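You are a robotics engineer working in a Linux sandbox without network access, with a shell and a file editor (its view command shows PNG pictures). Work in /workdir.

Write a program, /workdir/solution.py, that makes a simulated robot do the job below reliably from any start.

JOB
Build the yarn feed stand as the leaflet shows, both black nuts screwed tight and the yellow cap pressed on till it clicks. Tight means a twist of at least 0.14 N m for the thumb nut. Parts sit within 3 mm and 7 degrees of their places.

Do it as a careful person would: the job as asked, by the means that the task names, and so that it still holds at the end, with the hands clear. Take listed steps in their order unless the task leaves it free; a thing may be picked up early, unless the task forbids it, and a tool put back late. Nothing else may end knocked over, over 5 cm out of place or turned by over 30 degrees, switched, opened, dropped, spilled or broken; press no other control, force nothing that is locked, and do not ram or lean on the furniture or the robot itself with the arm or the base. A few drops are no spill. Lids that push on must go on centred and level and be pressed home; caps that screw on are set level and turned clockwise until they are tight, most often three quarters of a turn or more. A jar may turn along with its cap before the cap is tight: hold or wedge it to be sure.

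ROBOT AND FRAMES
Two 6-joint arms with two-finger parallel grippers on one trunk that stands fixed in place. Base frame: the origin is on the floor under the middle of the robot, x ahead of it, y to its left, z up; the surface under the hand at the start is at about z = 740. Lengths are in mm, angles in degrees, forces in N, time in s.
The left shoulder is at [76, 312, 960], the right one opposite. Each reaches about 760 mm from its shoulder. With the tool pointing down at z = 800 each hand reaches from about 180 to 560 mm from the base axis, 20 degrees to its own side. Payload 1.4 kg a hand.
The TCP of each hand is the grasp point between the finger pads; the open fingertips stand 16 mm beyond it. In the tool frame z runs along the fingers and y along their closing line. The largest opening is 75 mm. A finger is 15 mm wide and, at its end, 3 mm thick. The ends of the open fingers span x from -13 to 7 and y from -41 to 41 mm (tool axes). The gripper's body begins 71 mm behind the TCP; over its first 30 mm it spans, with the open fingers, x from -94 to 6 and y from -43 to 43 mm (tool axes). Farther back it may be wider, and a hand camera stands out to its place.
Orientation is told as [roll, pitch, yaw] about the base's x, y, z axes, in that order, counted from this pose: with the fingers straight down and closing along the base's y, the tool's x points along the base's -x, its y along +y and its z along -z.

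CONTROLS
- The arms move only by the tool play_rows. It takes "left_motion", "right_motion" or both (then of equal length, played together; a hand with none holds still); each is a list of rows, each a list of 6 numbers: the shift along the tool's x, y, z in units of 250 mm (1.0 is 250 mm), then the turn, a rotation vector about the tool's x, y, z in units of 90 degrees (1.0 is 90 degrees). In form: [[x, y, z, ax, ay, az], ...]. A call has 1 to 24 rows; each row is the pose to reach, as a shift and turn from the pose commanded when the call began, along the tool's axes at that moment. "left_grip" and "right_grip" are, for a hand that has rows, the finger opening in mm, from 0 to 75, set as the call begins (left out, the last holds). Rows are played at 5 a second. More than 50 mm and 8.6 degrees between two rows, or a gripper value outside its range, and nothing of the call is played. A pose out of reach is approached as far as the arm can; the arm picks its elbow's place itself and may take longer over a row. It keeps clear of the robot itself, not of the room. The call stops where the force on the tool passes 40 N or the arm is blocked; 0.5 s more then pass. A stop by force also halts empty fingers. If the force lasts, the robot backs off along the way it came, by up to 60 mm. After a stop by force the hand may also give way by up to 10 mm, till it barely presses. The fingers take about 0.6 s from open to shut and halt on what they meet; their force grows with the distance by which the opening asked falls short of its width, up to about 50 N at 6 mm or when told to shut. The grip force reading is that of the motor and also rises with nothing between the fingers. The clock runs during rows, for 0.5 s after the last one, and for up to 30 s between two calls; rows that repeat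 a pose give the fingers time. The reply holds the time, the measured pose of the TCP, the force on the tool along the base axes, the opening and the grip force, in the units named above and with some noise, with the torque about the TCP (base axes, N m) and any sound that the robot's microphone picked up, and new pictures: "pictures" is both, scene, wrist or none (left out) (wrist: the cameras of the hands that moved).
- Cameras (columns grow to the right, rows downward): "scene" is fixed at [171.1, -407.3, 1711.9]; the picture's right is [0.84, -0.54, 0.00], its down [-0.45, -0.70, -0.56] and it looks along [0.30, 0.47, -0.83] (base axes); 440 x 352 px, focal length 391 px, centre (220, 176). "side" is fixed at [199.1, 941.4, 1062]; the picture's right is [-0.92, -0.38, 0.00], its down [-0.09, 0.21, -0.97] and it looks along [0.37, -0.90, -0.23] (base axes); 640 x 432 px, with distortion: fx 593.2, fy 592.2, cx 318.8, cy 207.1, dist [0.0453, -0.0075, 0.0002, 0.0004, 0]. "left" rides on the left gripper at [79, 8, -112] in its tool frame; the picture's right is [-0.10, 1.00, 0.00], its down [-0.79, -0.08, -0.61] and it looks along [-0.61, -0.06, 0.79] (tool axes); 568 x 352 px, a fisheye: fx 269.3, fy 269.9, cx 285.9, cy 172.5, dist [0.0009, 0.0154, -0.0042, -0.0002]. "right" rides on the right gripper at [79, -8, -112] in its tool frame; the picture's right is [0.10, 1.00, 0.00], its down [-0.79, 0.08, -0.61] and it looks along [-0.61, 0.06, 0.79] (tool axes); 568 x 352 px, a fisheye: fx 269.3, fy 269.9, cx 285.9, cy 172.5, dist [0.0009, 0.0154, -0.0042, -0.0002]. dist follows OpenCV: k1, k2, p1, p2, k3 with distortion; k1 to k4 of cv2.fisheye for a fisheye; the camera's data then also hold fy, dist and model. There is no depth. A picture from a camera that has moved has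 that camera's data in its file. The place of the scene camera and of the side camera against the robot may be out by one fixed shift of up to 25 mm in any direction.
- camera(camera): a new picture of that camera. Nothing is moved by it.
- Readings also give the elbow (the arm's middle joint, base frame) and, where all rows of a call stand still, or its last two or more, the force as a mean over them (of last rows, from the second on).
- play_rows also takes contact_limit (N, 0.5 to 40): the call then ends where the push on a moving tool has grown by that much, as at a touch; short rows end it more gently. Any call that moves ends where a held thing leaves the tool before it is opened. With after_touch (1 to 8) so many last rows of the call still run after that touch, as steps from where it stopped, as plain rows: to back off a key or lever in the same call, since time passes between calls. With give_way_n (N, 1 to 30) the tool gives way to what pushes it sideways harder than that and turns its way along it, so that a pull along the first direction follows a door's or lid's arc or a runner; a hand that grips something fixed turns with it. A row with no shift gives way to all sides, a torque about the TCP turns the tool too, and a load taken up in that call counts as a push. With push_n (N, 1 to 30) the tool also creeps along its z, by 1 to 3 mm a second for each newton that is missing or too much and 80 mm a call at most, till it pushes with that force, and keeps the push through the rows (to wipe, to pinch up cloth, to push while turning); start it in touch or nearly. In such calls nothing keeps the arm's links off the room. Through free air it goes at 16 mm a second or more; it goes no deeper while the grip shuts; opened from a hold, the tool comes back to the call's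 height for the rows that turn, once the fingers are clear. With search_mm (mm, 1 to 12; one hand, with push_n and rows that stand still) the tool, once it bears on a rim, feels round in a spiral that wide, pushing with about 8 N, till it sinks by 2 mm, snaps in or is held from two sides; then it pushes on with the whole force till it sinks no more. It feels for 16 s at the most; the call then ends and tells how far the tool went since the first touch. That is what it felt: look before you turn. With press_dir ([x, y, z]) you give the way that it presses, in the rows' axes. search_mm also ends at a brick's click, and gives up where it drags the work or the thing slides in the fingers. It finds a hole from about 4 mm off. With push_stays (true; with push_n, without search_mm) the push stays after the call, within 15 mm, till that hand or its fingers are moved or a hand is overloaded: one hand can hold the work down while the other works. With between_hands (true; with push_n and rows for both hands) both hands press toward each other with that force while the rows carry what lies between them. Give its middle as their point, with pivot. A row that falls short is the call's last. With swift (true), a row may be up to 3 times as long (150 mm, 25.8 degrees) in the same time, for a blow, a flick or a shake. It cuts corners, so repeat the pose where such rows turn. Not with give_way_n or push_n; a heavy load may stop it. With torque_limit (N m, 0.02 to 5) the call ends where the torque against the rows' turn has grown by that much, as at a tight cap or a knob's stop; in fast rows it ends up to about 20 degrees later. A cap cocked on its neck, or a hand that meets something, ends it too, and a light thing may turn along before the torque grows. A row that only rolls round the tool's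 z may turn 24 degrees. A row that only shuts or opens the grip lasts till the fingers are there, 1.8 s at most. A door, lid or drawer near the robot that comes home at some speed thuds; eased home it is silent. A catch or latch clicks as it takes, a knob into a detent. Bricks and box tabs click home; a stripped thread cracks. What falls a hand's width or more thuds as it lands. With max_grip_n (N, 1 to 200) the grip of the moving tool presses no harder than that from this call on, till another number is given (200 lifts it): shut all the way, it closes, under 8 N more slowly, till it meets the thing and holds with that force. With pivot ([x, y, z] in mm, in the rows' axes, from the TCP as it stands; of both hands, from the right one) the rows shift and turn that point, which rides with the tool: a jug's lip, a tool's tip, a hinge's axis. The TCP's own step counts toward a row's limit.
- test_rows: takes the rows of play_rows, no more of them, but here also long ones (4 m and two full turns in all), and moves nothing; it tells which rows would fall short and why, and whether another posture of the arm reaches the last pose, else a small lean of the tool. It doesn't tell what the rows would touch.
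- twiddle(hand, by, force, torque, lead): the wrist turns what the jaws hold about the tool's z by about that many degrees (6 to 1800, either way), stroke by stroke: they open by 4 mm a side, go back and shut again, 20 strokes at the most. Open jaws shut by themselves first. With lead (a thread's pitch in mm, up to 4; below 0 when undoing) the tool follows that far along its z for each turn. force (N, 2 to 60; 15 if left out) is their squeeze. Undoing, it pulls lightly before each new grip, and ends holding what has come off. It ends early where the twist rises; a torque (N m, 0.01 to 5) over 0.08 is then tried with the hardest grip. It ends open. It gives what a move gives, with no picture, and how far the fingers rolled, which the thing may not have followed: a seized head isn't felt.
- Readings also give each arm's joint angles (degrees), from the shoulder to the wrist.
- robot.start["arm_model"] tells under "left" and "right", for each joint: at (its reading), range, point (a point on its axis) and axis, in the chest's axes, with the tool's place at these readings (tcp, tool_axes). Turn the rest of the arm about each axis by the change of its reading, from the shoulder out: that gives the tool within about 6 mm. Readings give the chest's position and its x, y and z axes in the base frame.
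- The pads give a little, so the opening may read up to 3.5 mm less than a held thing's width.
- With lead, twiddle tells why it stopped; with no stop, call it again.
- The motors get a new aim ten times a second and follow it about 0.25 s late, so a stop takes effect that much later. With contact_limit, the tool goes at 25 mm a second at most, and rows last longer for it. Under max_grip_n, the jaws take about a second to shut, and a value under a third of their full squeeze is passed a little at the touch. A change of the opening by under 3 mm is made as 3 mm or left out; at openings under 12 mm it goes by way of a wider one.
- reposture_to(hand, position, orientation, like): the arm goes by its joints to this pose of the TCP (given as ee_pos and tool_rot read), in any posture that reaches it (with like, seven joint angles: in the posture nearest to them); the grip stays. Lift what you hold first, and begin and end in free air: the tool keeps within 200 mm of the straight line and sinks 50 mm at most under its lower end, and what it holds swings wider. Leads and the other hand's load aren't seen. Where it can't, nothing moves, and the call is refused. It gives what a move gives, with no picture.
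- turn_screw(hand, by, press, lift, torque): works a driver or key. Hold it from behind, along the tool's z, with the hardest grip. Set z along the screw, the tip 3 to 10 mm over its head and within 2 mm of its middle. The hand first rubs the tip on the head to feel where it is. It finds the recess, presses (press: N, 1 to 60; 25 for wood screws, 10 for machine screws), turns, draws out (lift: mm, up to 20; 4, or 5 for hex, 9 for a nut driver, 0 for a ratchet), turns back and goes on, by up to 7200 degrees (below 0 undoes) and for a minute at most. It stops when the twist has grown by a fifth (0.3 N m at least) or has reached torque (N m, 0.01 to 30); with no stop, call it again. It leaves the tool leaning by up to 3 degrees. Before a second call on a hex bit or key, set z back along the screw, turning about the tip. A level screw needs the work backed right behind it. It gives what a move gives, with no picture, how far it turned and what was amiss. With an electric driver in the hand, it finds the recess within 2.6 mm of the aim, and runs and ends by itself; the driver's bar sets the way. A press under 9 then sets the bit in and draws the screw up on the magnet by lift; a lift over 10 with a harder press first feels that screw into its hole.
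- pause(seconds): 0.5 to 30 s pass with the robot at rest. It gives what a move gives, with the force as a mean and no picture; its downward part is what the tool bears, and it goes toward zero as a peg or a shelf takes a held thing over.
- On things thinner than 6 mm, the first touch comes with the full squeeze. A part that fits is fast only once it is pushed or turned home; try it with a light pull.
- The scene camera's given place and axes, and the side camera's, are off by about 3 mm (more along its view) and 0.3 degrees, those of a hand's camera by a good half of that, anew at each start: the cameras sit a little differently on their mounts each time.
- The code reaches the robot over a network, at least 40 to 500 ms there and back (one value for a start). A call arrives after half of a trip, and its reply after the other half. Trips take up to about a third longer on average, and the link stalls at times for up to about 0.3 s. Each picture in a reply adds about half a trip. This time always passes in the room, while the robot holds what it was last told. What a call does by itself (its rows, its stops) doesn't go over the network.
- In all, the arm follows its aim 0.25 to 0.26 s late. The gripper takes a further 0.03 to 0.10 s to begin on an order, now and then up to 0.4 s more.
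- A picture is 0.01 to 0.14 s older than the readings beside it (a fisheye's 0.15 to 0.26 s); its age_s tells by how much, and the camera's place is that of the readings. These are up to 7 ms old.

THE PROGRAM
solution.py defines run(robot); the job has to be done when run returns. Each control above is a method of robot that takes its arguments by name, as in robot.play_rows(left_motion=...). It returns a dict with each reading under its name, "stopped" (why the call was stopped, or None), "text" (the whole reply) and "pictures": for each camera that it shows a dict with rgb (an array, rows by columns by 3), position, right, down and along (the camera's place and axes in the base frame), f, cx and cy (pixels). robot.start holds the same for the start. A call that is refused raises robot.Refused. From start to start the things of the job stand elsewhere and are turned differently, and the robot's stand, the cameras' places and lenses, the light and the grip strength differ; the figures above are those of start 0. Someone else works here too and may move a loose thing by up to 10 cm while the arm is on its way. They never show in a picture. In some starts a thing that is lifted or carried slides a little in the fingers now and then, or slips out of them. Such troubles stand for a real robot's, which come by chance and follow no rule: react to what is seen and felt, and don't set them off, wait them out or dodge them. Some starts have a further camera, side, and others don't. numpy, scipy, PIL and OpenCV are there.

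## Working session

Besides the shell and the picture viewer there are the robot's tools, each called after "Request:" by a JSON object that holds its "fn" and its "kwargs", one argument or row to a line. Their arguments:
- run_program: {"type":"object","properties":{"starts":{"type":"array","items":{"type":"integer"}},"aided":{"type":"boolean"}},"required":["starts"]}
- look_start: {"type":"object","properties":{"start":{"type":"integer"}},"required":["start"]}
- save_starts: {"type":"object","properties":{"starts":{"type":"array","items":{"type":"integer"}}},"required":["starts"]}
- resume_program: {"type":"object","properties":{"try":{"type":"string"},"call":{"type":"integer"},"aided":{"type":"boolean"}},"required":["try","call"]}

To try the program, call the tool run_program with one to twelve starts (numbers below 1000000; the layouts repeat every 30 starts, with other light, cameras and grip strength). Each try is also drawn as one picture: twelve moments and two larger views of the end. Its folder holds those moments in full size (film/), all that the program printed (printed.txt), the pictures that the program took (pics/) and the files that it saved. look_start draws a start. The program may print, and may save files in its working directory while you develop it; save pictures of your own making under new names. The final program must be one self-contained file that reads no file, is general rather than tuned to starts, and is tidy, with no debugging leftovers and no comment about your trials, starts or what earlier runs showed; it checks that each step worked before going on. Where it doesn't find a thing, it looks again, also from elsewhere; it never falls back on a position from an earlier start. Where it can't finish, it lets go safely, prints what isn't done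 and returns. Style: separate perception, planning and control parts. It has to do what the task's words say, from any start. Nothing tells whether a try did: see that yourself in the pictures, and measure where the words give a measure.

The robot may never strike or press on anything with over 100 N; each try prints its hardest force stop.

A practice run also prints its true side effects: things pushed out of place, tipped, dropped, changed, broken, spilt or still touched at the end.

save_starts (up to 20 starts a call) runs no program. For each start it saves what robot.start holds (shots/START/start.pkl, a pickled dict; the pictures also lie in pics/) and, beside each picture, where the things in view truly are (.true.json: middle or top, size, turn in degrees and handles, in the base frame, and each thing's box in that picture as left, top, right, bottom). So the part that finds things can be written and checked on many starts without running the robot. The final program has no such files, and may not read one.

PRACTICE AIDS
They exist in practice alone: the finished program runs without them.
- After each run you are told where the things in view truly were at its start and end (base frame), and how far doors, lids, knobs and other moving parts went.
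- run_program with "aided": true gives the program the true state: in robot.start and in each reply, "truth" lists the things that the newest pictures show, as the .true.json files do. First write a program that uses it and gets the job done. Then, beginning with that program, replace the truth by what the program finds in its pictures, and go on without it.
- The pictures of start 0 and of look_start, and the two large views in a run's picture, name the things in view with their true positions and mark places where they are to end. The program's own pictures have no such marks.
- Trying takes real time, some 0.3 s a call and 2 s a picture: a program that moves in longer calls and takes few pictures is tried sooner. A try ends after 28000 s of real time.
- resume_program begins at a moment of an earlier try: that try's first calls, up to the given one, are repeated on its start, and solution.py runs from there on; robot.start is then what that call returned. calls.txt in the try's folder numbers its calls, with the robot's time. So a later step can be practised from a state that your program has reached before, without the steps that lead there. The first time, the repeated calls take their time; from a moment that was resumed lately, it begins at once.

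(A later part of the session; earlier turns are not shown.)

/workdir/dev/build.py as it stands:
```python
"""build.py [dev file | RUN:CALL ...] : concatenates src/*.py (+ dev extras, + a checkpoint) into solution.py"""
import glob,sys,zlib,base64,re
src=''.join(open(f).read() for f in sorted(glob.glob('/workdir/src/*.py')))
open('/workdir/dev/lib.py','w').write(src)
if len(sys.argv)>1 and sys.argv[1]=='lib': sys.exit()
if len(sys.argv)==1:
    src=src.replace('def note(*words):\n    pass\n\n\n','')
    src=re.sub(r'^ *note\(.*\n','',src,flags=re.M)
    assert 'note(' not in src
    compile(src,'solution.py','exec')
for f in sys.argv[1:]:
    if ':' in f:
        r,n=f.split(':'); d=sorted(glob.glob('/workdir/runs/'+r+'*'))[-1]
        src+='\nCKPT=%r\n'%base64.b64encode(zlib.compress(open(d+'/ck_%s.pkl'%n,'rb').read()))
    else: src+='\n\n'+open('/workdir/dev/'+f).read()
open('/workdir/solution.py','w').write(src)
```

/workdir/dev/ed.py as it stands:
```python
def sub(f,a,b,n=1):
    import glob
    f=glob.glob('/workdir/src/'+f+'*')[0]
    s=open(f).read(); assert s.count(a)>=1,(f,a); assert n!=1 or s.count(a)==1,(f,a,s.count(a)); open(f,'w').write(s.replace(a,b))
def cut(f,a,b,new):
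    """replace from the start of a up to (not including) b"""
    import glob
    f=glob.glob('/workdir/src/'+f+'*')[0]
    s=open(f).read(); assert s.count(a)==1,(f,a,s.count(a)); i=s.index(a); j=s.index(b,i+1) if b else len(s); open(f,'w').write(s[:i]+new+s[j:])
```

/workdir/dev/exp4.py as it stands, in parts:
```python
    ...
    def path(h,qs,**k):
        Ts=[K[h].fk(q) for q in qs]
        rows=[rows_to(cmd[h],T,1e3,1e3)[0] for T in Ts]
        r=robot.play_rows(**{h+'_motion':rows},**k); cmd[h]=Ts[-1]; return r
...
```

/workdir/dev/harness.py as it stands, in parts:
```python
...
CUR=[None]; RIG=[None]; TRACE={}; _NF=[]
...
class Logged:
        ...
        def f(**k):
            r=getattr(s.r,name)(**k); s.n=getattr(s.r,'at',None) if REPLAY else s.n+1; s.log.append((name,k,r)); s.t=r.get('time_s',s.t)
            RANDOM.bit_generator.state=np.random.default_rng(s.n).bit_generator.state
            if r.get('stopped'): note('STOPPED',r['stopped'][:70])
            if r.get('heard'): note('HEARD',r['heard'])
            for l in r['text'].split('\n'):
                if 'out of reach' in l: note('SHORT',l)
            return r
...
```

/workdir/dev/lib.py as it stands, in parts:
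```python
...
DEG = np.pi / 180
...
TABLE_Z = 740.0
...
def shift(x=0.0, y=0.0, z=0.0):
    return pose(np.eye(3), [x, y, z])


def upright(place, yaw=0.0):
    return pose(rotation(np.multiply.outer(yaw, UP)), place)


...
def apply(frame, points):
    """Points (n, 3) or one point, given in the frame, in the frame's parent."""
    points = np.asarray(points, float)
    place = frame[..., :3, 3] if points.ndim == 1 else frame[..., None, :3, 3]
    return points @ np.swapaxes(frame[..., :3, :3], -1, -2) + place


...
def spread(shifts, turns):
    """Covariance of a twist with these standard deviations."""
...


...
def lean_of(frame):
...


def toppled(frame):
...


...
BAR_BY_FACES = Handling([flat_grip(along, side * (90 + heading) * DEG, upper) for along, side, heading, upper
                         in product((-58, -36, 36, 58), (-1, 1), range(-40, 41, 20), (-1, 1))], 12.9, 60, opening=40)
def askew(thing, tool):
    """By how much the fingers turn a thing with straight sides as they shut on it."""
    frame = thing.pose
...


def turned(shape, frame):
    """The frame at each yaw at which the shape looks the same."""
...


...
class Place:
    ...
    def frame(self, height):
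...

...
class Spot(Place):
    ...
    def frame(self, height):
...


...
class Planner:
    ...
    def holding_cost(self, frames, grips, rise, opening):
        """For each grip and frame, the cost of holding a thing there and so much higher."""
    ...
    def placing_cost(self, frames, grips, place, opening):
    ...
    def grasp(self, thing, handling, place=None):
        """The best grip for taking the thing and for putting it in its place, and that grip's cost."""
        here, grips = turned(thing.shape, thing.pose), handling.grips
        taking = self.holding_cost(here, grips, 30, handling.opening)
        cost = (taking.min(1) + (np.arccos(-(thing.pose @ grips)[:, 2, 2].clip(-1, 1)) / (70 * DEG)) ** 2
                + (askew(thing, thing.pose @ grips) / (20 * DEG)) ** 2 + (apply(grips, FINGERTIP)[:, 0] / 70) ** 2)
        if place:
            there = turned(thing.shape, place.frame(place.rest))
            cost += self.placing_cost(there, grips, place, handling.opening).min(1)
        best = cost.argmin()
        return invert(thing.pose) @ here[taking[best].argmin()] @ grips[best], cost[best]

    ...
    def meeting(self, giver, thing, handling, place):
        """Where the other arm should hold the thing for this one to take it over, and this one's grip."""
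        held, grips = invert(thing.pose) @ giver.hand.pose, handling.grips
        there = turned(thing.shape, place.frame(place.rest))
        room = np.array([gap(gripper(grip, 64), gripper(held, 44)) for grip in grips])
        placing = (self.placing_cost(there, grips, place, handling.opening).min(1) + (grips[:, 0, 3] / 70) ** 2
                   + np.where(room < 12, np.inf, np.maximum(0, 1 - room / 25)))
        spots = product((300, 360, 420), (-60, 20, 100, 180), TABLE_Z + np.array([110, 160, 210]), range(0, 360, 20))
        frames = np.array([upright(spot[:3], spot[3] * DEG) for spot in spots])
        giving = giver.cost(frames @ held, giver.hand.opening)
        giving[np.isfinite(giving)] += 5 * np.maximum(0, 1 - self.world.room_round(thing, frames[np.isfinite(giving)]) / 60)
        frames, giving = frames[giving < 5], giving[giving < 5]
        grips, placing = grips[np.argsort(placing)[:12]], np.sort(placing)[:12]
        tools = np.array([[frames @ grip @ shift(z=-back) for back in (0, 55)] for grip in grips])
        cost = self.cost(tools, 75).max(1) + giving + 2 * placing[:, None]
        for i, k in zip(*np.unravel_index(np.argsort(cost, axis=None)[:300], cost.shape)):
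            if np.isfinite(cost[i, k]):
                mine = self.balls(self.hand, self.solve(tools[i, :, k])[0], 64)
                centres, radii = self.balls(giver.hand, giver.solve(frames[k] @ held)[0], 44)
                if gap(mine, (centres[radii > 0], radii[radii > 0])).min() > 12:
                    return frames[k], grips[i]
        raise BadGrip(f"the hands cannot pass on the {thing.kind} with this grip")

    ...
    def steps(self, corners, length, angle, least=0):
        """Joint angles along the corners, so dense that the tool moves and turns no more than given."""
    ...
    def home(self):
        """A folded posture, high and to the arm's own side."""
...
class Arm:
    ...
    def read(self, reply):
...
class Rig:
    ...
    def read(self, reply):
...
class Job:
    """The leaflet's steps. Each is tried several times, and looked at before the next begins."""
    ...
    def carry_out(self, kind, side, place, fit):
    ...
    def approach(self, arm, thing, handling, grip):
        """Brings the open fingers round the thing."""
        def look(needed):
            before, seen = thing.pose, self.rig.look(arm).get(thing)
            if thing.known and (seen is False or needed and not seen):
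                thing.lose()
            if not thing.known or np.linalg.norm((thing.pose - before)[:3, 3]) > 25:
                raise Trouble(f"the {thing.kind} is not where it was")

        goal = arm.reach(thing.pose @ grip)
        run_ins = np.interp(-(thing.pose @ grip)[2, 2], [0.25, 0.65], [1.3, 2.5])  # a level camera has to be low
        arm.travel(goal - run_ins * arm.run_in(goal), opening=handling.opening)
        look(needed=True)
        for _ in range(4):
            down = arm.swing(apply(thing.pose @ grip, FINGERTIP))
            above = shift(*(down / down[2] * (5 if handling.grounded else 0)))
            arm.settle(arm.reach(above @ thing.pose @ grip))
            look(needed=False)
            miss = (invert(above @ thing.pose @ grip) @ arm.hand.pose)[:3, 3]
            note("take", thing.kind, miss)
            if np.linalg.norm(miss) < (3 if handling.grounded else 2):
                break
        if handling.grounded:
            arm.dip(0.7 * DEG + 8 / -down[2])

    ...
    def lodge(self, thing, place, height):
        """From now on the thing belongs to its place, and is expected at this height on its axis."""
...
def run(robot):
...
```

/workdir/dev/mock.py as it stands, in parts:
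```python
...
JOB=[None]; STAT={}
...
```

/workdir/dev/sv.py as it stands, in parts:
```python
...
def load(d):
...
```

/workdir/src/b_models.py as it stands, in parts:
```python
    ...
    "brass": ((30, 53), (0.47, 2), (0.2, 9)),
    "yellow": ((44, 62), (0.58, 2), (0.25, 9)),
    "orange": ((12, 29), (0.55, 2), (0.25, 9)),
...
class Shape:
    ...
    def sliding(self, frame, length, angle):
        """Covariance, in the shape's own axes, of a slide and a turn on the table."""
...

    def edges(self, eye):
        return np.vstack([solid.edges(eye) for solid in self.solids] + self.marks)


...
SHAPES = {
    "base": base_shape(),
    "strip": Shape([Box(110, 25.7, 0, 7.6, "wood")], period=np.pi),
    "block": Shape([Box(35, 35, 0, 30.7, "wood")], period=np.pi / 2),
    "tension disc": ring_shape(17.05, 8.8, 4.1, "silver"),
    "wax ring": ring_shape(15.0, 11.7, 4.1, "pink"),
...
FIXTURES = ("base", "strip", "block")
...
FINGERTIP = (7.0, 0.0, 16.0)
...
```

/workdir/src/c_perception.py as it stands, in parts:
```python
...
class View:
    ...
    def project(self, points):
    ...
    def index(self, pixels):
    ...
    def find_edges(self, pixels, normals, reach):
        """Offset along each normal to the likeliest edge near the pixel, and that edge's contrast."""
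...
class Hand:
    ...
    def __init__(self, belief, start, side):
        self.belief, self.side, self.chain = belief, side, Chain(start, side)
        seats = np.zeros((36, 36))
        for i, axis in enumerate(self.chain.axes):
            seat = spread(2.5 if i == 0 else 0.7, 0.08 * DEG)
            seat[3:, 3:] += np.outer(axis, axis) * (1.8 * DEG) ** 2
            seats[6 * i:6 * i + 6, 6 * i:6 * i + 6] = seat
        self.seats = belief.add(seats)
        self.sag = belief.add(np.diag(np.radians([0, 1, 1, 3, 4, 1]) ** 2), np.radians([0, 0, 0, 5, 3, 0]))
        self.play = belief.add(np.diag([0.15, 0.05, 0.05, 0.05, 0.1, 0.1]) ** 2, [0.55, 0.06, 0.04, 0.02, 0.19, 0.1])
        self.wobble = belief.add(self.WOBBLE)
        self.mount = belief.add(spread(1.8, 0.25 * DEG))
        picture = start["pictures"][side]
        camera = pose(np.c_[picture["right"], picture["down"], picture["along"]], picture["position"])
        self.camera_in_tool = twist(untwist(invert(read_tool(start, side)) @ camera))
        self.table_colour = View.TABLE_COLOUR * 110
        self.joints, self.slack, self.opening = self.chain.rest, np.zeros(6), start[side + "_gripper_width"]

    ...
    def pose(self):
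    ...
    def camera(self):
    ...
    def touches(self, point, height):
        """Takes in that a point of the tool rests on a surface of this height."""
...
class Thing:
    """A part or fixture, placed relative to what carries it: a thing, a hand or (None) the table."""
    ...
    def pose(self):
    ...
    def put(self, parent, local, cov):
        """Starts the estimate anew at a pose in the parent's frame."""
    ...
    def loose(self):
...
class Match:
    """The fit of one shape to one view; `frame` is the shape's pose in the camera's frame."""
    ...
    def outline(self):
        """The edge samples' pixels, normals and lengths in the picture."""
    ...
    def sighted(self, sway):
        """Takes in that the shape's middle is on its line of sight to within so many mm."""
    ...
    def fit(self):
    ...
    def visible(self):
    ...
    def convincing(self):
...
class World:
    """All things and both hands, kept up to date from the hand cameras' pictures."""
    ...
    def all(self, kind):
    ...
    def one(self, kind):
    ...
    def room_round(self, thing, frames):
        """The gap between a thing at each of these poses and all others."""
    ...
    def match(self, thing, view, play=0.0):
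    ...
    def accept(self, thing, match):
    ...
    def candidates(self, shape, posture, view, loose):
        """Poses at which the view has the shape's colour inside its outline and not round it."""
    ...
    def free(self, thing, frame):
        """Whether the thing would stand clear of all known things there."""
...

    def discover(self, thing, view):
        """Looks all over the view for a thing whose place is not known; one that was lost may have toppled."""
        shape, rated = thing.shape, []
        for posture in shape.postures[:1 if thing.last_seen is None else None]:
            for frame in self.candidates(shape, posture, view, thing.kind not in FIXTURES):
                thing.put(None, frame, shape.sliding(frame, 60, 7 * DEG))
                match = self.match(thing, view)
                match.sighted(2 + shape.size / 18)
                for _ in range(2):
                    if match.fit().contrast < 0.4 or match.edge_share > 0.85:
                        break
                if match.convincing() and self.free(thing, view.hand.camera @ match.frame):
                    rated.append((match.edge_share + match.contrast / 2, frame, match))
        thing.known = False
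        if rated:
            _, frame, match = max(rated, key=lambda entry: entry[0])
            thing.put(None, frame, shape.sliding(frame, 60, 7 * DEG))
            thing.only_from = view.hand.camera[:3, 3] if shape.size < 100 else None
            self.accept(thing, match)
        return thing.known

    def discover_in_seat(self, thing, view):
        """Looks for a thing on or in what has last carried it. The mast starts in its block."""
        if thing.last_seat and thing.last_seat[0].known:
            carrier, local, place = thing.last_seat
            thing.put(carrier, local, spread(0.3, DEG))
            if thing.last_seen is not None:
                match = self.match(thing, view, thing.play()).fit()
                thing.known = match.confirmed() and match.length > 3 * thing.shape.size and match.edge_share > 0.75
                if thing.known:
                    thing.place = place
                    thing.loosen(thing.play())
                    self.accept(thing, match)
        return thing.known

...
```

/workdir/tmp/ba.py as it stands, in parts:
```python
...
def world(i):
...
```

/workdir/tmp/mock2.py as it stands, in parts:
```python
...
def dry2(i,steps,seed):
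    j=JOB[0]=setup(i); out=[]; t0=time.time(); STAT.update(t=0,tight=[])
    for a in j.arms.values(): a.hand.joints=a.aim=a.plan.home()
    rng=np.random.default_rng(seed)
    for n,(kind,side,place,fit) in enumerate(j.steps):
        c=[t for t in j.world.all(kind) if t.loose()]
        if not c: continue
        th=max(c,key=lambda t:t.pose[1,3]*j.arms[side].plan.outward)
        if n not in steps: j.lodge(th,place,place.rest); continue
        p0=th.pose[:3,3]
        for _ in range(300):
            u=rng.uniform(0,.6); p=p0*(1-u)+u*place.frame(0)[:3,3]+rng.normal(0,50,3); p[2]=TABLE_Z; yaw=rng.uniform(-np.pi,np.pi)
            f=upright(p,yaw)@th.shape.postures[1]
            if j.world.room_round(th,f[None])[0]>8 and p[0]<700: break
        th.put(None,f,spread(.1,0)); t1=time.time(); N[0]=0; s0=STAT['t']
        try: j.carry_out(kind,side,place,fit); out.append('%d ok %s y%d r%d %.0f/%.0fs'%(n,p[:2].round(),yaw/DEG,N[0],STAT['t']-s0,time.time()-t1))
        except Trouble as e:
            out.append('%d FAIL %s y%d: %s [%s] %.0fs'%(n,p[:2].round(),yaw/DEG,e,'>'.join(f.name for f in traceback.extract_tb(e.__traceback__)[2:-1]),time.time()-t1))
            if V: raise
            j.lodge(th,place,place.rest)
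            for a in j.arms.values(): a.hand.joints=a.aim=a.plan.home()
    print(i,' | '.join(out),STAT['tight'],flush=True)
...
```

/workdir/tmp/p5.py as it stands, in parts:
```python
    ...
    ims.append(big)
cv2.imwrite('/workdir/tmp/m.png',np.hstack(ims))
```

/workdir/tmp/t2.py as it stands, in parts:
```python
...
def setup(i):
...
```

```bash
cd /workdir && n(){ sed -n "/$2/,\$p" runs/027_start$1/notes.txt | grep -v "search\|lifted" | sed 's/np.float64//g' | cut -c1-${4:-110} | head -$3; }; echo "== 225"; n 225 "DROP cap" 48; echo "== 227 cap"; n 227 "checkpoint cap right" 14; echo "== 223"; n 223 "DROP cap" 14
```

```text
== 225
[272 643] DROP cap [ 531. -125.  973.]
[273 644] HEARD thud
[275 650] checkpoint dropped
[275 650] TROUBLE dropped
[278 654] LOST cap [ 531. -124.  974.]
[282 661] shifted right cone seat [  6.1 -12.4  -0.    0.    0.    0. ] 0.20 1
[282 661] FOUND cap [ 539. -134.  751.]
[282 661] verify cap [ 539.36 -133.89  750.77]
[284 666] verify cap [ 539.36 -134.34  750.47]
[286 669] LOST cap [ 539. -134.  750.]
[288 674] FOUND cap [ 552. -128.  751.]
[288 674] verify cap [ 551.51 -128.45  750.58]
[290 678] verify cap [ 551.51 -128.37  749.9 ]
[292 682] LOST cap [ 551. -128.  750.]
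[294 688] FOUND cap [ 549. -140.  751.]
[294 688] verify cap [ 548.53 -139.85  751.16]
[296 692] taker [(inf), (inf)]
[296 692] taker [(3.1), (inf)]
[296 692] taker [(1.4)]
[296 692] taker [(1.4)]
[296 692] taker [(6.8), (inf)]
[296 692] taker [(5.6), (inf)]
[296 692] taker [(4.4), (inf)]
[296 692] aside cap [ 550.  -341.7  750.9]
[296 692] taker [(4.4), (inf)]
[296 692] plan right cap 80
[301 724] take cap [-1.66  1.44 -7.81]
[303 729] take cap [-4.2   2.47 -7.23]
[305 734] take cap [-2.82  0.78 -7.71]
[307 738] take cap [-4.11 -0.8  -7.61]
[309 745] STOPPED stopped in row 2 (right hand): the held thing left the tool; the comma
[310 746] STOPPED stopped (right hand): the held thing left the tool; the commanded pose
[312 748] shifted right cap [  0.   -9.4 -10.6   8.9   0.5   0.9] 0.50 33
[312 748]   shut True 0.0 [-13.39   0.87  27.98]
[312 748] TROUBLE the fingers did not get the cap
[316 754] taker [(inf), (inf)]
[316 754] taker [(3.5), (inf)]
[316 754] taker [(1.3)]
[316 754] taker [(1.1)]
[316 754] taker [(4.0), (inf)]
[316 754] taker [(3.6), (inf)]
[316 754] taker [(inf), (inf)]
[316 754] taker [(1.7)]
[316 754] taker [(1.9)]
[316 754] taker [(1.8)]
[316 754] taker [(2.0)]
[316 754] taker [(inf), (inf)]
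[316 754] taker [(1.1)]
== 227 cap
[430 873] checkpoint cap right
[430 873] taker [(0.5)]
[430 873] plan right cap 40
[434 883] LOST cap [ 467. -239.  740.]
[434 883] TROUBLE the cap is not where it was
[440 892] FOUND cap [ 467. -239.  740.]
[440 892] verify cap [ 467.24 -239.04  740.01]
[442 897] taker [(0.5)]
[442 897] plan right cap 40
[446 905] LOST cap [ 467. -239.  740.]
[446 905] TROUBLE the cap is not where it was
[452 914] FOUND cap [ 467. -239.  740.]
[452 914] verify cap [ 467.22 -239.2   740.  ]
[454 919] taker [(0.5)]
== 223
[274 640] DROP cap [ 577. -196.  863.]
[275 642] HEARD thud
[277 648] checkpoint dropped
[277 648] TROUBLE dropped
[280 652] LOST cap [ 578. -195.  864.]
[286 664] FOUND cap [ 622. -208.  751.]
[286 664] verify cap [ 621.63 -208.19  750.98]
[288 669] verify cap [ 622.56 -207.53  750.1 ]
[290 673] LOST cap [ 623. -208.  750.]
[292 678] FOUND cap [ 620. -204.  751.]
[292 678] verify cap [ 620.04 -204.2   751.3 ]
[294 682] verify cap [ 620.17 -204.17  751.14]
[296 686] LOST cap [ 620. -204.  751.]
[298 691] FOUND cap [ 631. -204.  740.]
```

```bash
cd /workdir && timeout 500 python3 dev/ov.py 027_start227 430 434 440 442 446 2>&1 | grep -i "cap\|Error" | head; cp tmp/m.png tmp/m1.png; timeout 500 python3 dev/ov.py 027_start223 277 286 288 290 298 2>&1 | grep -i "cap\|Error" | head;  sed -n '/298 691/,$p' runs/027_start223/notes.txt | grep -v search | head -12 | cut -c1-100
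```

```text
cap: the cap is not where it was
440 right cap share 0.96 0.98 len 177 sur 1 moved [-1.6 -0.   0.   0.   0.   0. ]
442 right cap share 0.93 0.99 len 168 sur 1 moved [0.1 0.1 0.  0.  0.  0. ]
cap: the cap is not where it was
lf.present(arm, cap, place, facing)
KeyError: 'left'
[298 691] FOUND cap [ 631. -204.  740.]
[298 691] verify cap [ 630.87 -204.16  740.  ]
[300 696] taker [np.float64(0.5)]
[300 696] plan right cap 40
[304 705] LOST cap [ 630. -203.  740.]
[304 705] TROUBLE the cap is not where it was
[316 732] FOUND cap [ 631. -204.  740.]
[316 732] verify cap [ 630.59 -204.36  740.01]
[318 736] taker [np.float64(0.5)]
[318 736] plan right cap 40
[322 746] LOST cap [ 630. -203.  740.]
[322 746] TROUBLE the cap is not where it was
```

View /workdir/tmp/m1.png

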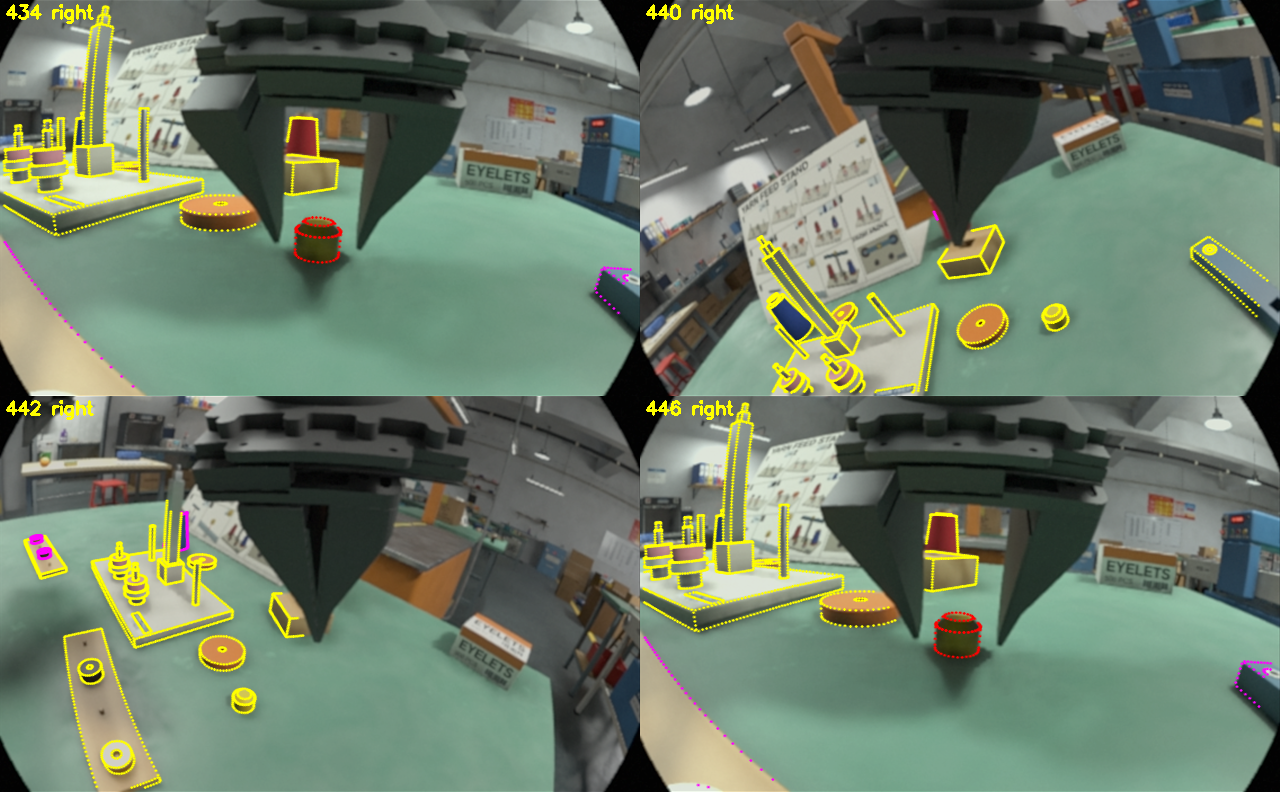

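```bash
cd /workdir && cat > tmp/dbg.py <<'EOF'
import os
KIND=os.environ['KIND']
_t=World.track
def _tr(self,thing,views,may_shift=True):
    if thing.kind==KIND:
        for view in views:
            m=self.match(thing,view).fit()
            if m.visible():
                idx=view.index(view.project(apply(m.frame,m.inside))); h=view.hsv[idx]
                px,nm,ln=m.outline(); off,con=view.find_edges(px,nm,1.0)
                print('DBG',CUR[0].n,view.hand.side,'edge %.2f least %.2f col %.2f con %.2f sur %.0f len %d exp %.2f'%(m.edge_share,m.least_share,m.colour_share,m.contrast,m.surprise,m.length,m.exposure),'hsv',np.median(h,axis=0).round(2) if len(h) else None,'contrast',np.percentile(con,[20,50,80]).round(3),'near %.2f'%(np.abs(off)<.8).mean())
    return _t(self,thing,views,may_shift)
World.track=_tr
EOF
KIND=cap PRE="$(cat tmp/dbg.py)" timeout 500 python3 dev/ov.py 027_start227 430 434@284,215,120 446@284,215,120 2>&1 | grep DBG; for r in 025_start208 025_start180 025_start203 025_start197; do ck=$(grep "checkpoint cap right" runs/$r/notes.txt | sed 's/\[\([0-9]*\).*/\1/'); KIND=cap PRE="$(cat tmp/dbg.py)" timeout 250 python3 dev/ov.py $r $ck $((ck+8)) 2>&1 | grep DBG | head -3; done
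```

```text
DBG 432 right edge 0.99 least 0.96 col 0.86 con 0.85 sur 3 len 260 exp 1.00 hsv [50.01  0.73  1.14] contrast [0.16 0.25 0.33] near 0.99
DBG 434 right edge 0.62 least 0.47 col 0.09 con 0.09 sur 6 len 251 exp 1.00 hsv [65.28  0.75  0.31] contrast [0.05 0.22 0.42] near 0.72
DBG 442 right edge 0.93 least 0.88 col 0.99 con 0.98 sur 1 len 168 exp 1.00 hsv [51.04  0.73  1.35] contrast [0.19 0.28 0.3 ] near 0.94
DBG 444 right edge 0.96 least 0.89 col 0.79 con 0.79 sur 3 len 260 exp 1.00 hsv [50.45  0.74  0.99] contrast [0.15 0.24 0.33] near 0.97
DBG 446 right edge 0.55 least 0.38 col 0.05 con 0.05 sur 4 len 246 exp 1.00 hsv [66.01  0.75  0.31] contrast [0.05 0.16 0.41] near 0.69
DBG 537 right edge 0.97 least 0.94 col 0.76 con 0.75 sur 13 len 260 exp 1.00 hsv [48.49  0.76  1.  ] contrast [0.22 0.41 0.63] near 0.98
DBG 539 right edge 0.87 least 0.80 col 0.53 con 0.53 sur 6 len 242 exp 1.00 hsv [61.19  0.74  0.35] contrast [0.11 0.26 0.48] near 0.89
DBG 541 right edge 0.75 least 0.60 col 0.52 con 0.52 sur 6 len 242 exp 1.00 hsv [61.13  0.72  0.33] contrast [0.08 0.25 0.48] near 0.84
DBG 626 right edge 0.99 least 0.94 col 0.83 con 0.77 sur 3 len 260 exp 1.00 hsv [50.98  0.77  0.93] contrast [0.2  0.4  0.59] near 0.98
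DBG 628 right edge 0.67 least 0.60 col 0.57 con 0.57 sur 2 len 255 exp 1.00 hsv [61.03  0.81  0.4 ] contrast [0.07 0.12 0.29] near 0.73
DBG 630 right edge 0.72 least 0.68 col 0.59 con 0.58 sur 1 len 252 exp 1.00 hsv [60.79  0.82  0.36] contrast [0.08 0.14 0.32] near 0.74
DBG 580 right edge 0.95 least 0.91 col 0.97 con 0.97 sur 6 len 253 exp 1.00 hsv [49.96  0.77  1.1 ] contrast [0.18 0.3  0.39] near 0.95
DBG 582 right edge 0.71 least 0.57 col 0.81 con 0.81 sur 7 len 240 exp 1.00 hsv [57.71  0.78  0.36] contrast [0.08 0.19 0.33] near 0.72
DBG 584 right edge 0.70 least 0.64 col 0.69 con 0.68 sur 9 len 192 exp 1.00 hsv [58.33  0.75  0.4 ] contrast [0.11 0.14 0.25] near 0.65
DBG 571 right edge 0.98 least 0.96 col 0.90 con 0.88 sur 4 len 257 exp 1.00 hsv [50.87  0.77  0.91] contrast [0.18 0.3  0.41] near 0.98
DBG 573 right edge 0.74 least 0.59 col 0.96 con 0.96 sur 1 len 255 exp 1.00 hsv [55.06  0.81  0.41] contrast [0.06 0.13 0.32] near 0.94
DBG 575 right edge 0.74 least 0.61 col 0.88 con 0.87 sur 0 len 251 exp 1.00 hsv [55.4   0.82  0.34] contrast [0.05 0.17 0.33] near 0.80
```

```bash
cd /workdir && cat > tmp/aud.py <<'EOF'
AUD=[]
_c=Match.confirmed
def _cf(self):
    r=_c(self)
    if self.visible() and self.exposure>.5 and self.length>55 and len(self.inside)>8:
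        k=[k for k,v in SHAPES.items() if v is self.shape][0]
        h=self.view.hsv[self.view.index(self.view.project(apply(self.frame,self.inside)))].copy(); h[:,0]=(h[:,0]+60)%360-60
        AUD.append((k,CUR[0].n,self.view.hand.side,r,self.edge_share,self.colour_share,self.surprise,self.length,np.linalg.norm(self.frame[:3,3]),*np.median(h,axis=0)))
    return r
Match.confirmed=_cf
EOF
cat > tmp/aud.sh <<'EOF'
for r in "$@"; do python3 - <<E2
import subprocess,os
os.environ['PRE']=open('/workdir/tmp/aud.py').read()
os.environ['POST']="import pickle; pickle.dump(AUD,open('/workdir/tmp/aud_$r.pkl','wb'))"
subprocess.run(['python3','/workdir/dev/ov.py','$r','0','5000'],stdout=subprocess.DEVNULL)
E2
done
EOF
nohup bash tmp/aud.sh 025_start180 025_start191 025_start197 025_start205 025_start182 025_start203 > /dev/null 2>&1 &
n(){ sed -n "/$2/,\$p" runs/027_start$1/notes.txt | grep -v "search\|lifted\|taker" | sed 's/np.float64//g' | cut -c1-${4:-110} | head -$3; }; n 225 "312 748" 70 | tail -62 | grep -v "verify" | head -50
```

```text
[324 807]   shut True 23.5 [ 5.09 -1.7   2.64]
[329 821] held cap True True [ 5.52 -1.56  2.34] 23.5 1.5
[331 828] set down [ 0.36 -3.23 -0.44] 89.5
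[335 833] plan right cap 90
[339 847] take cap [ 0.72 -0.72  3.78]
[341 851] take cap [ 1.35 -3.66  5.97]
[342 854] STOPPED stopped in row 9 (right hand): the force on the tool passed its limit 
[344 855] TROUBLE the right arm did not finish a move: stopped in row 9 (right hand): the force on the tool pa
[348 861] STOPPED stopped in row 8 (right hand): the force on the tool passed its limit 
[350 863] TROUBLE the right arm did not finish a move: stopped in row 8 (right hand): the force on the tool pa
[354 868] STOPPED stopped in row 7 (right hand): the force on the tool passed its limit 
[356 870] TROUBLE the right arm did not finish a move: stopped in row 7 (right hand): the force on the tool pa
[360 875] STOPPED stopped in row 8 (right hand): the force on the tool passed its limit 
[362 877] TROUBLE the right arm did not finish a move: stopped in row 8 (right hand): the force on the tool pa
[366 882] STOPPED stopped in row 7 (right hand): the force on the tool passed its limit 
[368 884] TROUBLE the right arm did not finish a move: stopped in row 7 (right hand): the force on the tool pa
[372 890] STOPPED stopped in row 8 (right hand): the force on the tool passed its limit 
[374 892] TROUBLE the right arm did not finish a move: stopped in row 8 (right hand): the force on the tool pa
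[378 897] STOPPED stopped in row 8 (right hand): the force on the tool passed its limit 
[380 899] TROUBLE the right arm did not finish a move: stopped in row 8 (right hand): the force on the tool pa
[384 905] STOPPED stopped in row 8 (right hand): the force on the tool passed its limit 
[386 907] TROUBLE the right arm did not finish a move: stopped in row 8 (right hand): the force on the tool pa
[388 909] plan right cap 90
[392 921] take cap [ 2.79 -5.52  4.43]
[394 926] take cap [-0.75 -0.15  0.91]
[397 933]   shut True 22.1 [14.36 -1.57  3.05]
[404 951] LOST brass weight [ 337. -250.  748.]
[404 951] held cap True True [13.49 -1.8   4.67] 22.1 0.54
[406 956] held cap True True [13.19 -1.82  5.03] 22.1 0.38
[406 956] checkpoint cap held
[407 960]    entered? [0.84 0.77] 0.1 0.1 [-1.5 -1.2  0.2]
[408 966]    entered? [0.86 0.09] 0.8 0.8 [-0.7 -0.7  1.5]
[409 971]    entered? [-3.  -1.8] 0.9 0.9 [-1.9 -1.5  2.6]
[411 976] held cap True True [13.06 -1.81  5.26] 22.1 0.38
[412 980]    entered? [0.26 1.13] -0.0 -0.0 [-1.3 -1.8  1. ]
[413 986]    entered? [-1.19  0.43] 0.3 0.3 [-0.2 -0.5  2.5]
[414 991]    entered? [1.51 0.81] 0.4 0.4 [-0.9 -0.2  2.9]
[417 997] FOUND brass weight [ 336. -252.  748.]
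[417 997] held cap True True [12.92 -1.81  5.33] 21.8 0.41
[418 1002]    entered? [0.53 0.4 ] -0.1 -0.1 [-0.9  0.4  1.3]
[419 1007]    entered? [0.53 0.64] 0.7 0.7 [-0.7 -1.2  2. ]
[420 1013]    entered? [ 1.06 -0.54] 0.7 0.7 [-0.8 -0.3  3.2]
[422 1017] held cap True True [13.06 -1.81  5.29] 21.8 0.42
[423 1021]    entered? [1.1  0.88] 0.0 0.0 [-0.7 -0.5  1.6]
[424 1027]    entered? [-0.95  0.38] 0.6 0.6 [-0.7 -0.6  2.3]
[425 1032]    entered? [-1.73 -0.64] 0.6 0.6 [-0.7  0.4  1.9]
[428 1039] held cap True True [13.7  -1.79  4.33] 21.8 1.06
[429 1043]    entered? [-0.28  0.84] 0.5 0.5 [-0.4  0.5 -0.1]
[431 1049]    entered? [-0.02 -3.17] 1.3 1.0 [-0.35 -0.41  2.5 ]
[433 1056]    entered? [-0.3  -3.09] 1.0 1.1 [-0.56 -0.54  2.21]
```

```bash
cd /workdir && cat tmp/q.py | head -20; python3 tmp/q.py 027_start225 338 350 right | cut -c1-200; python3 - <<'EOF'
import cv2,glob,numpy as np
fs=sorted(glob.glob('/workdir/runs/027_start225/film/*')); print([f.split('/')[-1] for f in fs])
EOF
```

```text
import pickle,sys,glob,numpy as np
np.set_printoptions(precision=1,suppress=True,linewidth=200)
d=sorted(glob.glob('/workdir/runs/'+sys.argv[1]+'*'))[-1]
S,L=pickle.load(open(d+'/log.pkl','rb'))
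side=sys.argv[4] if len(sys.argv)>4 else 'right'
for n in range(int(sys.argv[2]),int(sys.argv[3])+1):
    name,k,r=L[n-1]
    m=k.get(side+'_motion')
    print(n,name,len(m) if m else None,(np.array(m[-1])*[250,250,250,90,90,90]) if m else '', 'pos',r[side+'_ee_pos'],'rot',r[side+'_tool_rot'],'q',np.array(r[side+'_joint angles'])[[0,1,3,4,5,6]],'F',r[side+'_ft_force'],(r['stopped'] or '')[:50])
338 play_rows 13 [-0.1  7.9 47.  -1.6  4.5  4.2] pos [579.5, -342.3, 760.3] rot [3.3, -5.0, -60.6] q [-7.9 73.5 37.4 63.4 92.  52.5] F [1.1, -0.3, 0.7] 
339 play_rows 2 [0. 0. 0. 0. 0. 0.] pos [579.4, -342.3, 760.3] rot [3.3, -5.0, -60.6] q [-7.9 73.5 37.4 63.4 92.  52.5] F [2.2, -0.7, 0.3] 
340 play_rows 14 [-2.7  2.4 -0.7  0.3  0.1  0.3] pos [580.1, -343.5, 758.4] rot [2.5, -4.6, -60.9] q [-8.  76.1 32.8 66.4 92.1 52.7] F [-3.1, 0.4, -0.5] 
341 play_rows 2 [0. 0. 0. 0. 0. 0.] pos [580.3, -343.7, 758.4] rot [2.6, -4.6, -60.9] q [-8.  76.1 32.6 66.4 92.1 52.7] F [-2.2, 0.4, -0.4] 
342 play_rows 14 [-2.3  3.1 -0.5  0.4 -0.   0. ] pos [570.1, -342.1, 761.8] rot [0.2, -3.6, -59.6] q [-7.7 76.5 31.1 70.  92.7 51.8] F [-4.6, 0.2, 2.5] stopped in row 9 (right hand): the force on the 
343 reposture_to None  pos [572.2, -342.2, 758.8] rot [0.5, -3.8, -59.6] q [-7.7 76.8 31.1 69.3 92.7 51.8] F [6.0, -1.1, -0.8] 
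344 reposture_to None  pos [572.8, -343.0, 758.6] rot [0.7, -3.9, -59.6] q [-7.8 76.8 31.3 69.  92.6 51.8] F [4.1, -1.1, 1.5] 
345 play_rows None  pos [572.8, -343.0, 758.6] rot [0.7, -3.9, -59.6] q [-7.8 76.8 31.3 69.  92.6 51.8] F [4.9, -1.0, 0.3] 
346 play_rows 3 [-1.   0.1  0.3 -0.2 -0.1 -0. ] pos [572.7, -343.1, 760.9] rot [0.9, -4.0, -59.7] q [-7.8 76.2 32.  68.7 92.6 51.8] F [-4.5, 0.4, 0.3] 
347 play_rows 2 [0. 0. 0. 0. 0. 0.] pos [573.0, -343.3, 759.2] rot [0.8, -3.9, -59.7] q [-7.8 76.7 31.4 68.9 92.6 51.8] F [4.3, -1.1, 0.5] 
348 play_rows 8 [  0.5  -2.4 -35.7   1.    0.9   0.1] pos [580.3, -343.7, 772.5] rot [2.5, -4.5, -59.9] q [-8.  76.  29.6 69.6 92.  51.8] F [-2.2, 0.7, 1.6] stopped in row 8 (right hand): the force on
349 reposture_to None  pos [580.7, -343.8, 766.2] rot [2.4, -4.4, -59.9] q [-8.  77.1 28.8 69.4 92.  51.8] F [5.5, -1.3, -1.8] 
350 reposture_to None  pos [580.4, -344.0, 766.6] rot [2.5, -4.4, -60.0] q [-8.  76.7 29.7 68.9 91.9 51.8] F [-3.3, 1.4, -0.1] 
['00_0s.png', '01_40s.png', '02_81s.png', '03_123s.png', '04_173s.png', '05_240s.png', '06_343s.png', '07_483s.png', '08_674s.png', '09_832s.png', '10_975s.png', '11_1110s.png']
```

```bash
cd /workdir && sed -i "s/lf.present(arm, cap, place, facing)//" /dev/null; grep -n "checkpoint" runs/027_start223/notes.txt | tail -3; cat > tmp/raw.py <<'EOF'
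"""raw.py RUN CALL:side@x,y,w ... raw pictures (turned by 180)"""
import sys,glob,pickle,numpy as np,cv2
ims=[]
for a in sys.argv[1:]:
    if '_' in a: S,L=pickle.load(open(sorted(glob.glob('/workdir/runs/'+a+'*'))[-1]+'/log.pkl','rb')); continue
    a,_,c=a.partition('@'); n,_,s=a.partition(':'); P=L[int(n)-1][2]['pictures']
    for side in P:
        if side in('left','right') and s in('',side[0]):
            im=P[side]['rgb'][::-1,::-1,::-1]; x,y,w=[int(v) for v in c.split(',')] if c else (284,176,568); sc=480/w
            big=cv2.warpAffine(np.ascontiguousarray(im),np.array([[sc,0,240-sc*x],[0,sc,150-sc*y]]),(480,300),flags=cv2.INTER_CUBIC)
            cv2.putText(big,n+side,(5,18),0,.6,(0,255,255),2); ims.append(big)
while len(ims)%3: ims.append(ims[0]*0)
cv2.imwrite('/workdir/tmp/m.png',np.vstack([np.hstack(ims[i:i+3]) for i in range(0,len(ims),3)]))
EOF
grep -A4 "DROP tension" runs/027_start224/notes.txt | tail -1 | cut -c1-60;  grep -A7 "DROP tension" runs/027_start224/notes.txt | tail -3 | cut -c1-60; grep -A7 "DROP tension" runs/027_start228/notes.txt | tail -3 | cut -c1-60; grep -A7 "DROP guide" runs/027_start223/notes.txt | tail -2 | cut -c1-60; grep -A7 "DROP guide" runs/027_start229/notes.txt | tail -2 | cut -c1-60;  grep -A12 "DROP guide" runs/027_start228/notes.txt | tail -7 | cut -c1-80; python3 tmp/raw.py 027_start223 286 288 290 298 304@284,215,150 316
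```

```text
114:[208 484] checkpoint dropped
138:[263 614] checkpoint cap right
148:[277 648] checkpoint dropped
[31 64] search ['tension disc'] [459.54 245.49 740.  ]
[33 68] FOUND tension disc [428. 248. 757.]
[33 68] verify tension disc [428.32 247.8  756.55]
[35 72] verify tension disc [428.1  247.56 756.56]
[33 72] search ['tension disc'] [500. 240. 740.]
[35 76] search ['tension disc'] [500. 400. 740.]
[37 81] search ['tension disc'] [330. 240. 740.]
[218 506] search ['guide bar'] [330.  80. 740.]
[220 510] search ['guide bar'] [500. -80. 740.]
[230 552] search ['guide bar'] [500. -80. 740.]
[233 560] search ['guide bar'] [330.  80. 740.]
[317 771] taker [np.float64(inf), np.float64(5.9)]
[317 771] plan right guide bar 44
[320 782] shifted right block [ 7.  -7.   0.   0.   0.  -2.8] 0.24 22
[320 782] LOST guide bar [597.  18. 753.]
[320 782] TROUBLE the guide bar is not where it was
[324 789] search ['guide bar'] [596.6   18.39 740.  ]
[327 798] FOUND guide bar [580.  18. 753.]sed: couldn't edit /dev/null: not a regular file
```

View /workdir/tmp/m.png

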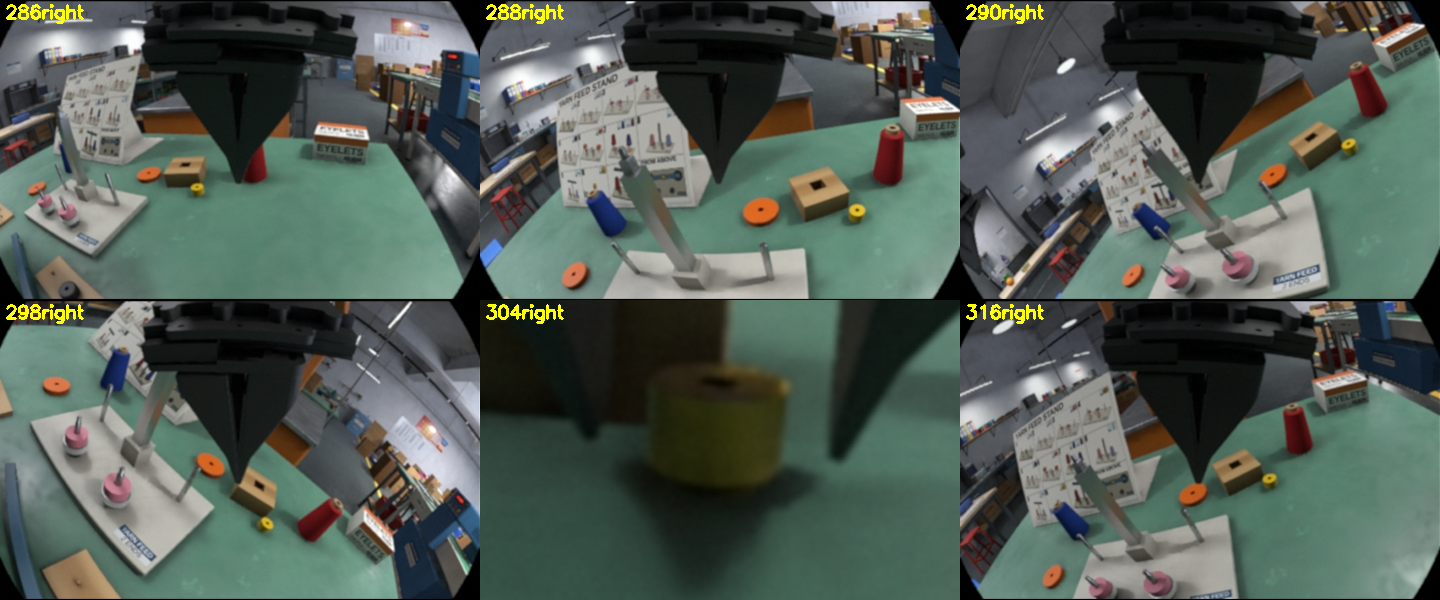

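```bash
cd /workdir && cat > tmp/e9.py <<'EOF'
import sys; sys.path.insert(0,'/workdir/dev')
from ed import *
sub('b','"yellow": ((44, 62),','"yellow": ((44, 75),')
sub('b','''    def edges(self, eye):
        return np.vstack([solid.edges(eye) for solid in self.solids]''','''    def leaning(self):
        """Covariance of the pose where one side has come to lie on something."""
        return spread((0, 0, 4), np.r_[np.minimum(8 / self.corners.max(0)[1::-1], 14 * DEG), 0])

    def rests_flat(self, frame):
        return any(abs(lean_of(frame) - lean_of(posture)) < 3 * DEG for posture in self.postures)

    def edges(self, eye):
        return np.vstack([solid.edges(eye) for solid in self.solids]''')
cut('c','    def discover(self, thing, view):','    def discover_in_seat(','''    def discover(self, thing, view):
        """Looks all over the view for a thing whose place is not known; a lost one may lean or have toppled."""
        shape, rated, guesses = thing.shape, [], []
        for posture in shape.postures[:1 if thing.last_seen is None else None]:
            for frame in self.candidates(shape, posture, view, thing.kind not in FIXTURES):
                guesses.append((frame, shape.sliding(frame, 60, 7 * DEG), 0.04 * toppled(frame)))
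                if thing.last_seen is not None and thing.kind not in FIXTURES and not toppled(frame):
                    guesses.append((shift(z=3) @ frame, guesses[-1][1] + shape.leaning(), 0.08))
        for frame, cov, handicap in guesses:
            thing.put(None, frame, cov)
            match = self.match(thing, view)
            match.sighted(2 + shape.size / 18)
            for _ in range(2):
                if match.fit().contrast < 0.4 or match.edge_share > 0.85:
                    break
            if match.convincing() and self.free(thing, view.hand.camera @ match.frame):
                rated.append((match.edge_share + match.contrast / 2 - handicap, frame, cov, match))
        thing.known = False
        if rated:
            _, frame, cov, match = max(rated, key=lambda entry: entry[0])
            thing.put(None, frame, cov)
            thing.only_from = view.hand.camera[:3, 3] if shape.size < 100 else None
            self.accept(thing, match)
        return thing.known

''')
cut('d','''        taking = self.holding_cost(here, grips, 30, handling.opening)''','''        if place:
            there =''','''        tools = here @ grips[:, None]
        tilts, slants = np.arccos(-tools[..., 2, 2].clip(-1, 1)), tools[..., 2, 1]
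        taking = (self.holding_cost(here, grips, 30, handling.opening) + (tilts / (70 * DEG)) ** 2
                  + (slants / (5 * DEG)) ** 2 + (askew(thing, tools) / (20 * DEG)) ** 2)
        cost = taking.min(1) + (apply(grips, FINGERTIP)[:, 0] / 70) ** 2
''')
sub('f','''        if handling.grounded:
            hand.touches(''','''        if handling.grounded and thing.shape.rests_flat(thing.pose):
            hand.touches(''')
EOF
python3 tmp/e9.py && python3 dev/build.py lib && cat > tmp/k2.py <<'EOF'
import sys; sys.path.insert(0,'/workdir/tmp')
from t2 import *
for i in (0,9,15,17,22):
    j=setup(i); w=j.world
    for a in j.arms.values(): a.hand.joints=a.plan.home()
    for kind,side,place,fit in j.steps[:13]:
        th=max([t for t in w.all(kind) if t.loose()],key=lambda t:t.pose[1,3]*j.arms[side].plan.outward); j.lodge(th,place,place.rest)
    place=j.steps[13][2]; there=turned(SHAPES['guide bar'],place.frame(place.rest))
    print(i,place.frame(0)[:2,3],[np.sort(a.plan.placing_cost(there,BAR_BY_FACES.grips,place,40).min(1))[:6] for a in j.arms.values()])
EOF
python3 tmp/k2.py; ls tmp/aud_*
```

```text
0 [529.29  27.62] [array([1.58, 1.58, 1.75, 1.75, 1.8 , 1.8 ]), array([1.27, 1.27, 1.53, 1.53, 1.8 , 1.8 ])]
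9 [526.25  85.85] [array([2.2 , 2.2 , 2.72, 2.72, 2.75, 2.75]), array([1.29, 1.29, 1.41, 1.41, 1.43, 1.43])]
15 [581.28  25.77] [array([1.3 , 1.3 , 1.33, 1.33, 1.49, 1.49]), array([1.27, 1.27, 1.33, 1.33, 1.37, 1.37])]
17 [546.25  28.15] [array([1.46, 1.46, 1.52, 1.52, 1.55, 1.55]), array([1.3 , 1.3 , 1.64, 1.64, 1.66, 1.66])]
22 [544.04  36.3 ] [array([1.34, 1.34, 1.73, 1.73, 1.91, 1.91]), array([1.28, 1.28, 1.37, 1.37, 1.52, 1.52])]ls: cannot access 'tmp/aud_*': No such file or directory
```

```bash
cd /workdir && cat > tmp/e10.py <<'EOF'
import sys; sys.path.insert(0,'/workdir/dev')
from ed import *
sub('d','''        spots = product((300, 360, 420), (-60, 20, 100, 180), TABLE_Z + np.array([110, 160, 210]), range(0, 360, 20))
''','''        spots = product((300, 360, 420), giver.outward * np.array([-60, 20, 100, 180]),
                        TABLE_Z + np.array([110, 160, 210]), range(0, 360, 20))
''')
EOF
python3 tmp/e10.py && python3 dev/build.py lib && cat > tmp/mock3.py <<'EOF'
"""mock with the bar anywhere: mock3.py seed layouts"""
import sys; sys.path.insert(0,'/workdir/dev')
import mock; from mock import *
Thing.lose=lambda s:None
Job.search=lambda *a:None
N=[]
lib.print=print if V else (lambda *a:N.append(a[0][11:40]))
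def dry3(i,seed):
    j=JOB[0]=setup(i); t0=time.time(); STAT.update(t=0,tight=[]); N.clear()
    for a in j.arms.values(): a.hand.joints=a.aim=a.plan.home()
    rng=np.random.default_rng(seed)
    for kind,side,place,fit in j.steps[:13]:
        c=[t for t in j.world.all(kind) if t.loose()]
        if c: j.lodge(max(c,key=lambda t:t.pose[1,3]*j.arms[side].plan.outward),place,place.rest)
    th=j.world.one('guide bar')
    for _ in range(300):
        p=np.array([rng.uniform(280,500),rng.uniform(-250,300),TABLE_Z]); yaw=rng.uniform(0,np.pi); f=upright(p,yaw)
        if j.world.room_round(th,f[None])[0]>8: break
    th.put(None,f,spread(.1,0))
    try: j.carry_out(*j.steps[13]); r='ok'
    except Trouble as e: r='FAIL'
    print(i,r,p[:2].round(),round(yaw/DEG),'%.0f/%.0fs'%(STAT['t'],time.time()-t0),N[:3],len(N),STAT['tight'],flush=True)
a=[x for x in sys.argv[1:] if x!='-v']
for i in a[1:]: dry3(int(i),int(a[0])+int(i))
EOF
timeout 550 python3 tmp/mock3.py 1 0 1 2 3 4 5 6 7 8 9 10 11 12 13 2>&1 | tail -20; ls tmp/aud_*; pgrep -af ov.py
```

```text
0 ok [393. 273.] 26 71/6s [] 0 []
1 ok [338. -86.] 147 75/9s [] 0 ['pass_on -2(68,7)']
2 ok [ 299. -120.] 144 74/9s [] 0 []
3 ok [298.  84.] 68 68/6s [] 0 []
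4 ok [ 343. -220.] 69 72/15s ['there is no clear route for t'] 1 ['pass_on 4(67,7)']
5 ok [362. 293.] 114 64/6s [] 0 []
6 ok [330. -85.] 157 70/6s [] 0 []
7 ok [352. 293.] 57 73/8s [] 0 []
8 ok [469. 255.] 5 65/7s [] 0 []
9 ok [ 490. -136.] 149 69/7s [] 0 ['pass_on 5(68,11)']
10 ok [308.  25.] 108 66/6s [] 0 []
11 ok [335. 271.] 34 74/15s ['there is no clear route for t'] 1 []
12 ok [ 338. -208.] 170 72/8s [] 0 ['pass_on 3(68,8)']
13 ok [ 392. -124.] 117 74/8s [] 0 ['pass_on 4(68,7)']
tmp/aud_025_start180.pkl
tmp/aud_025_start191.pkl
```

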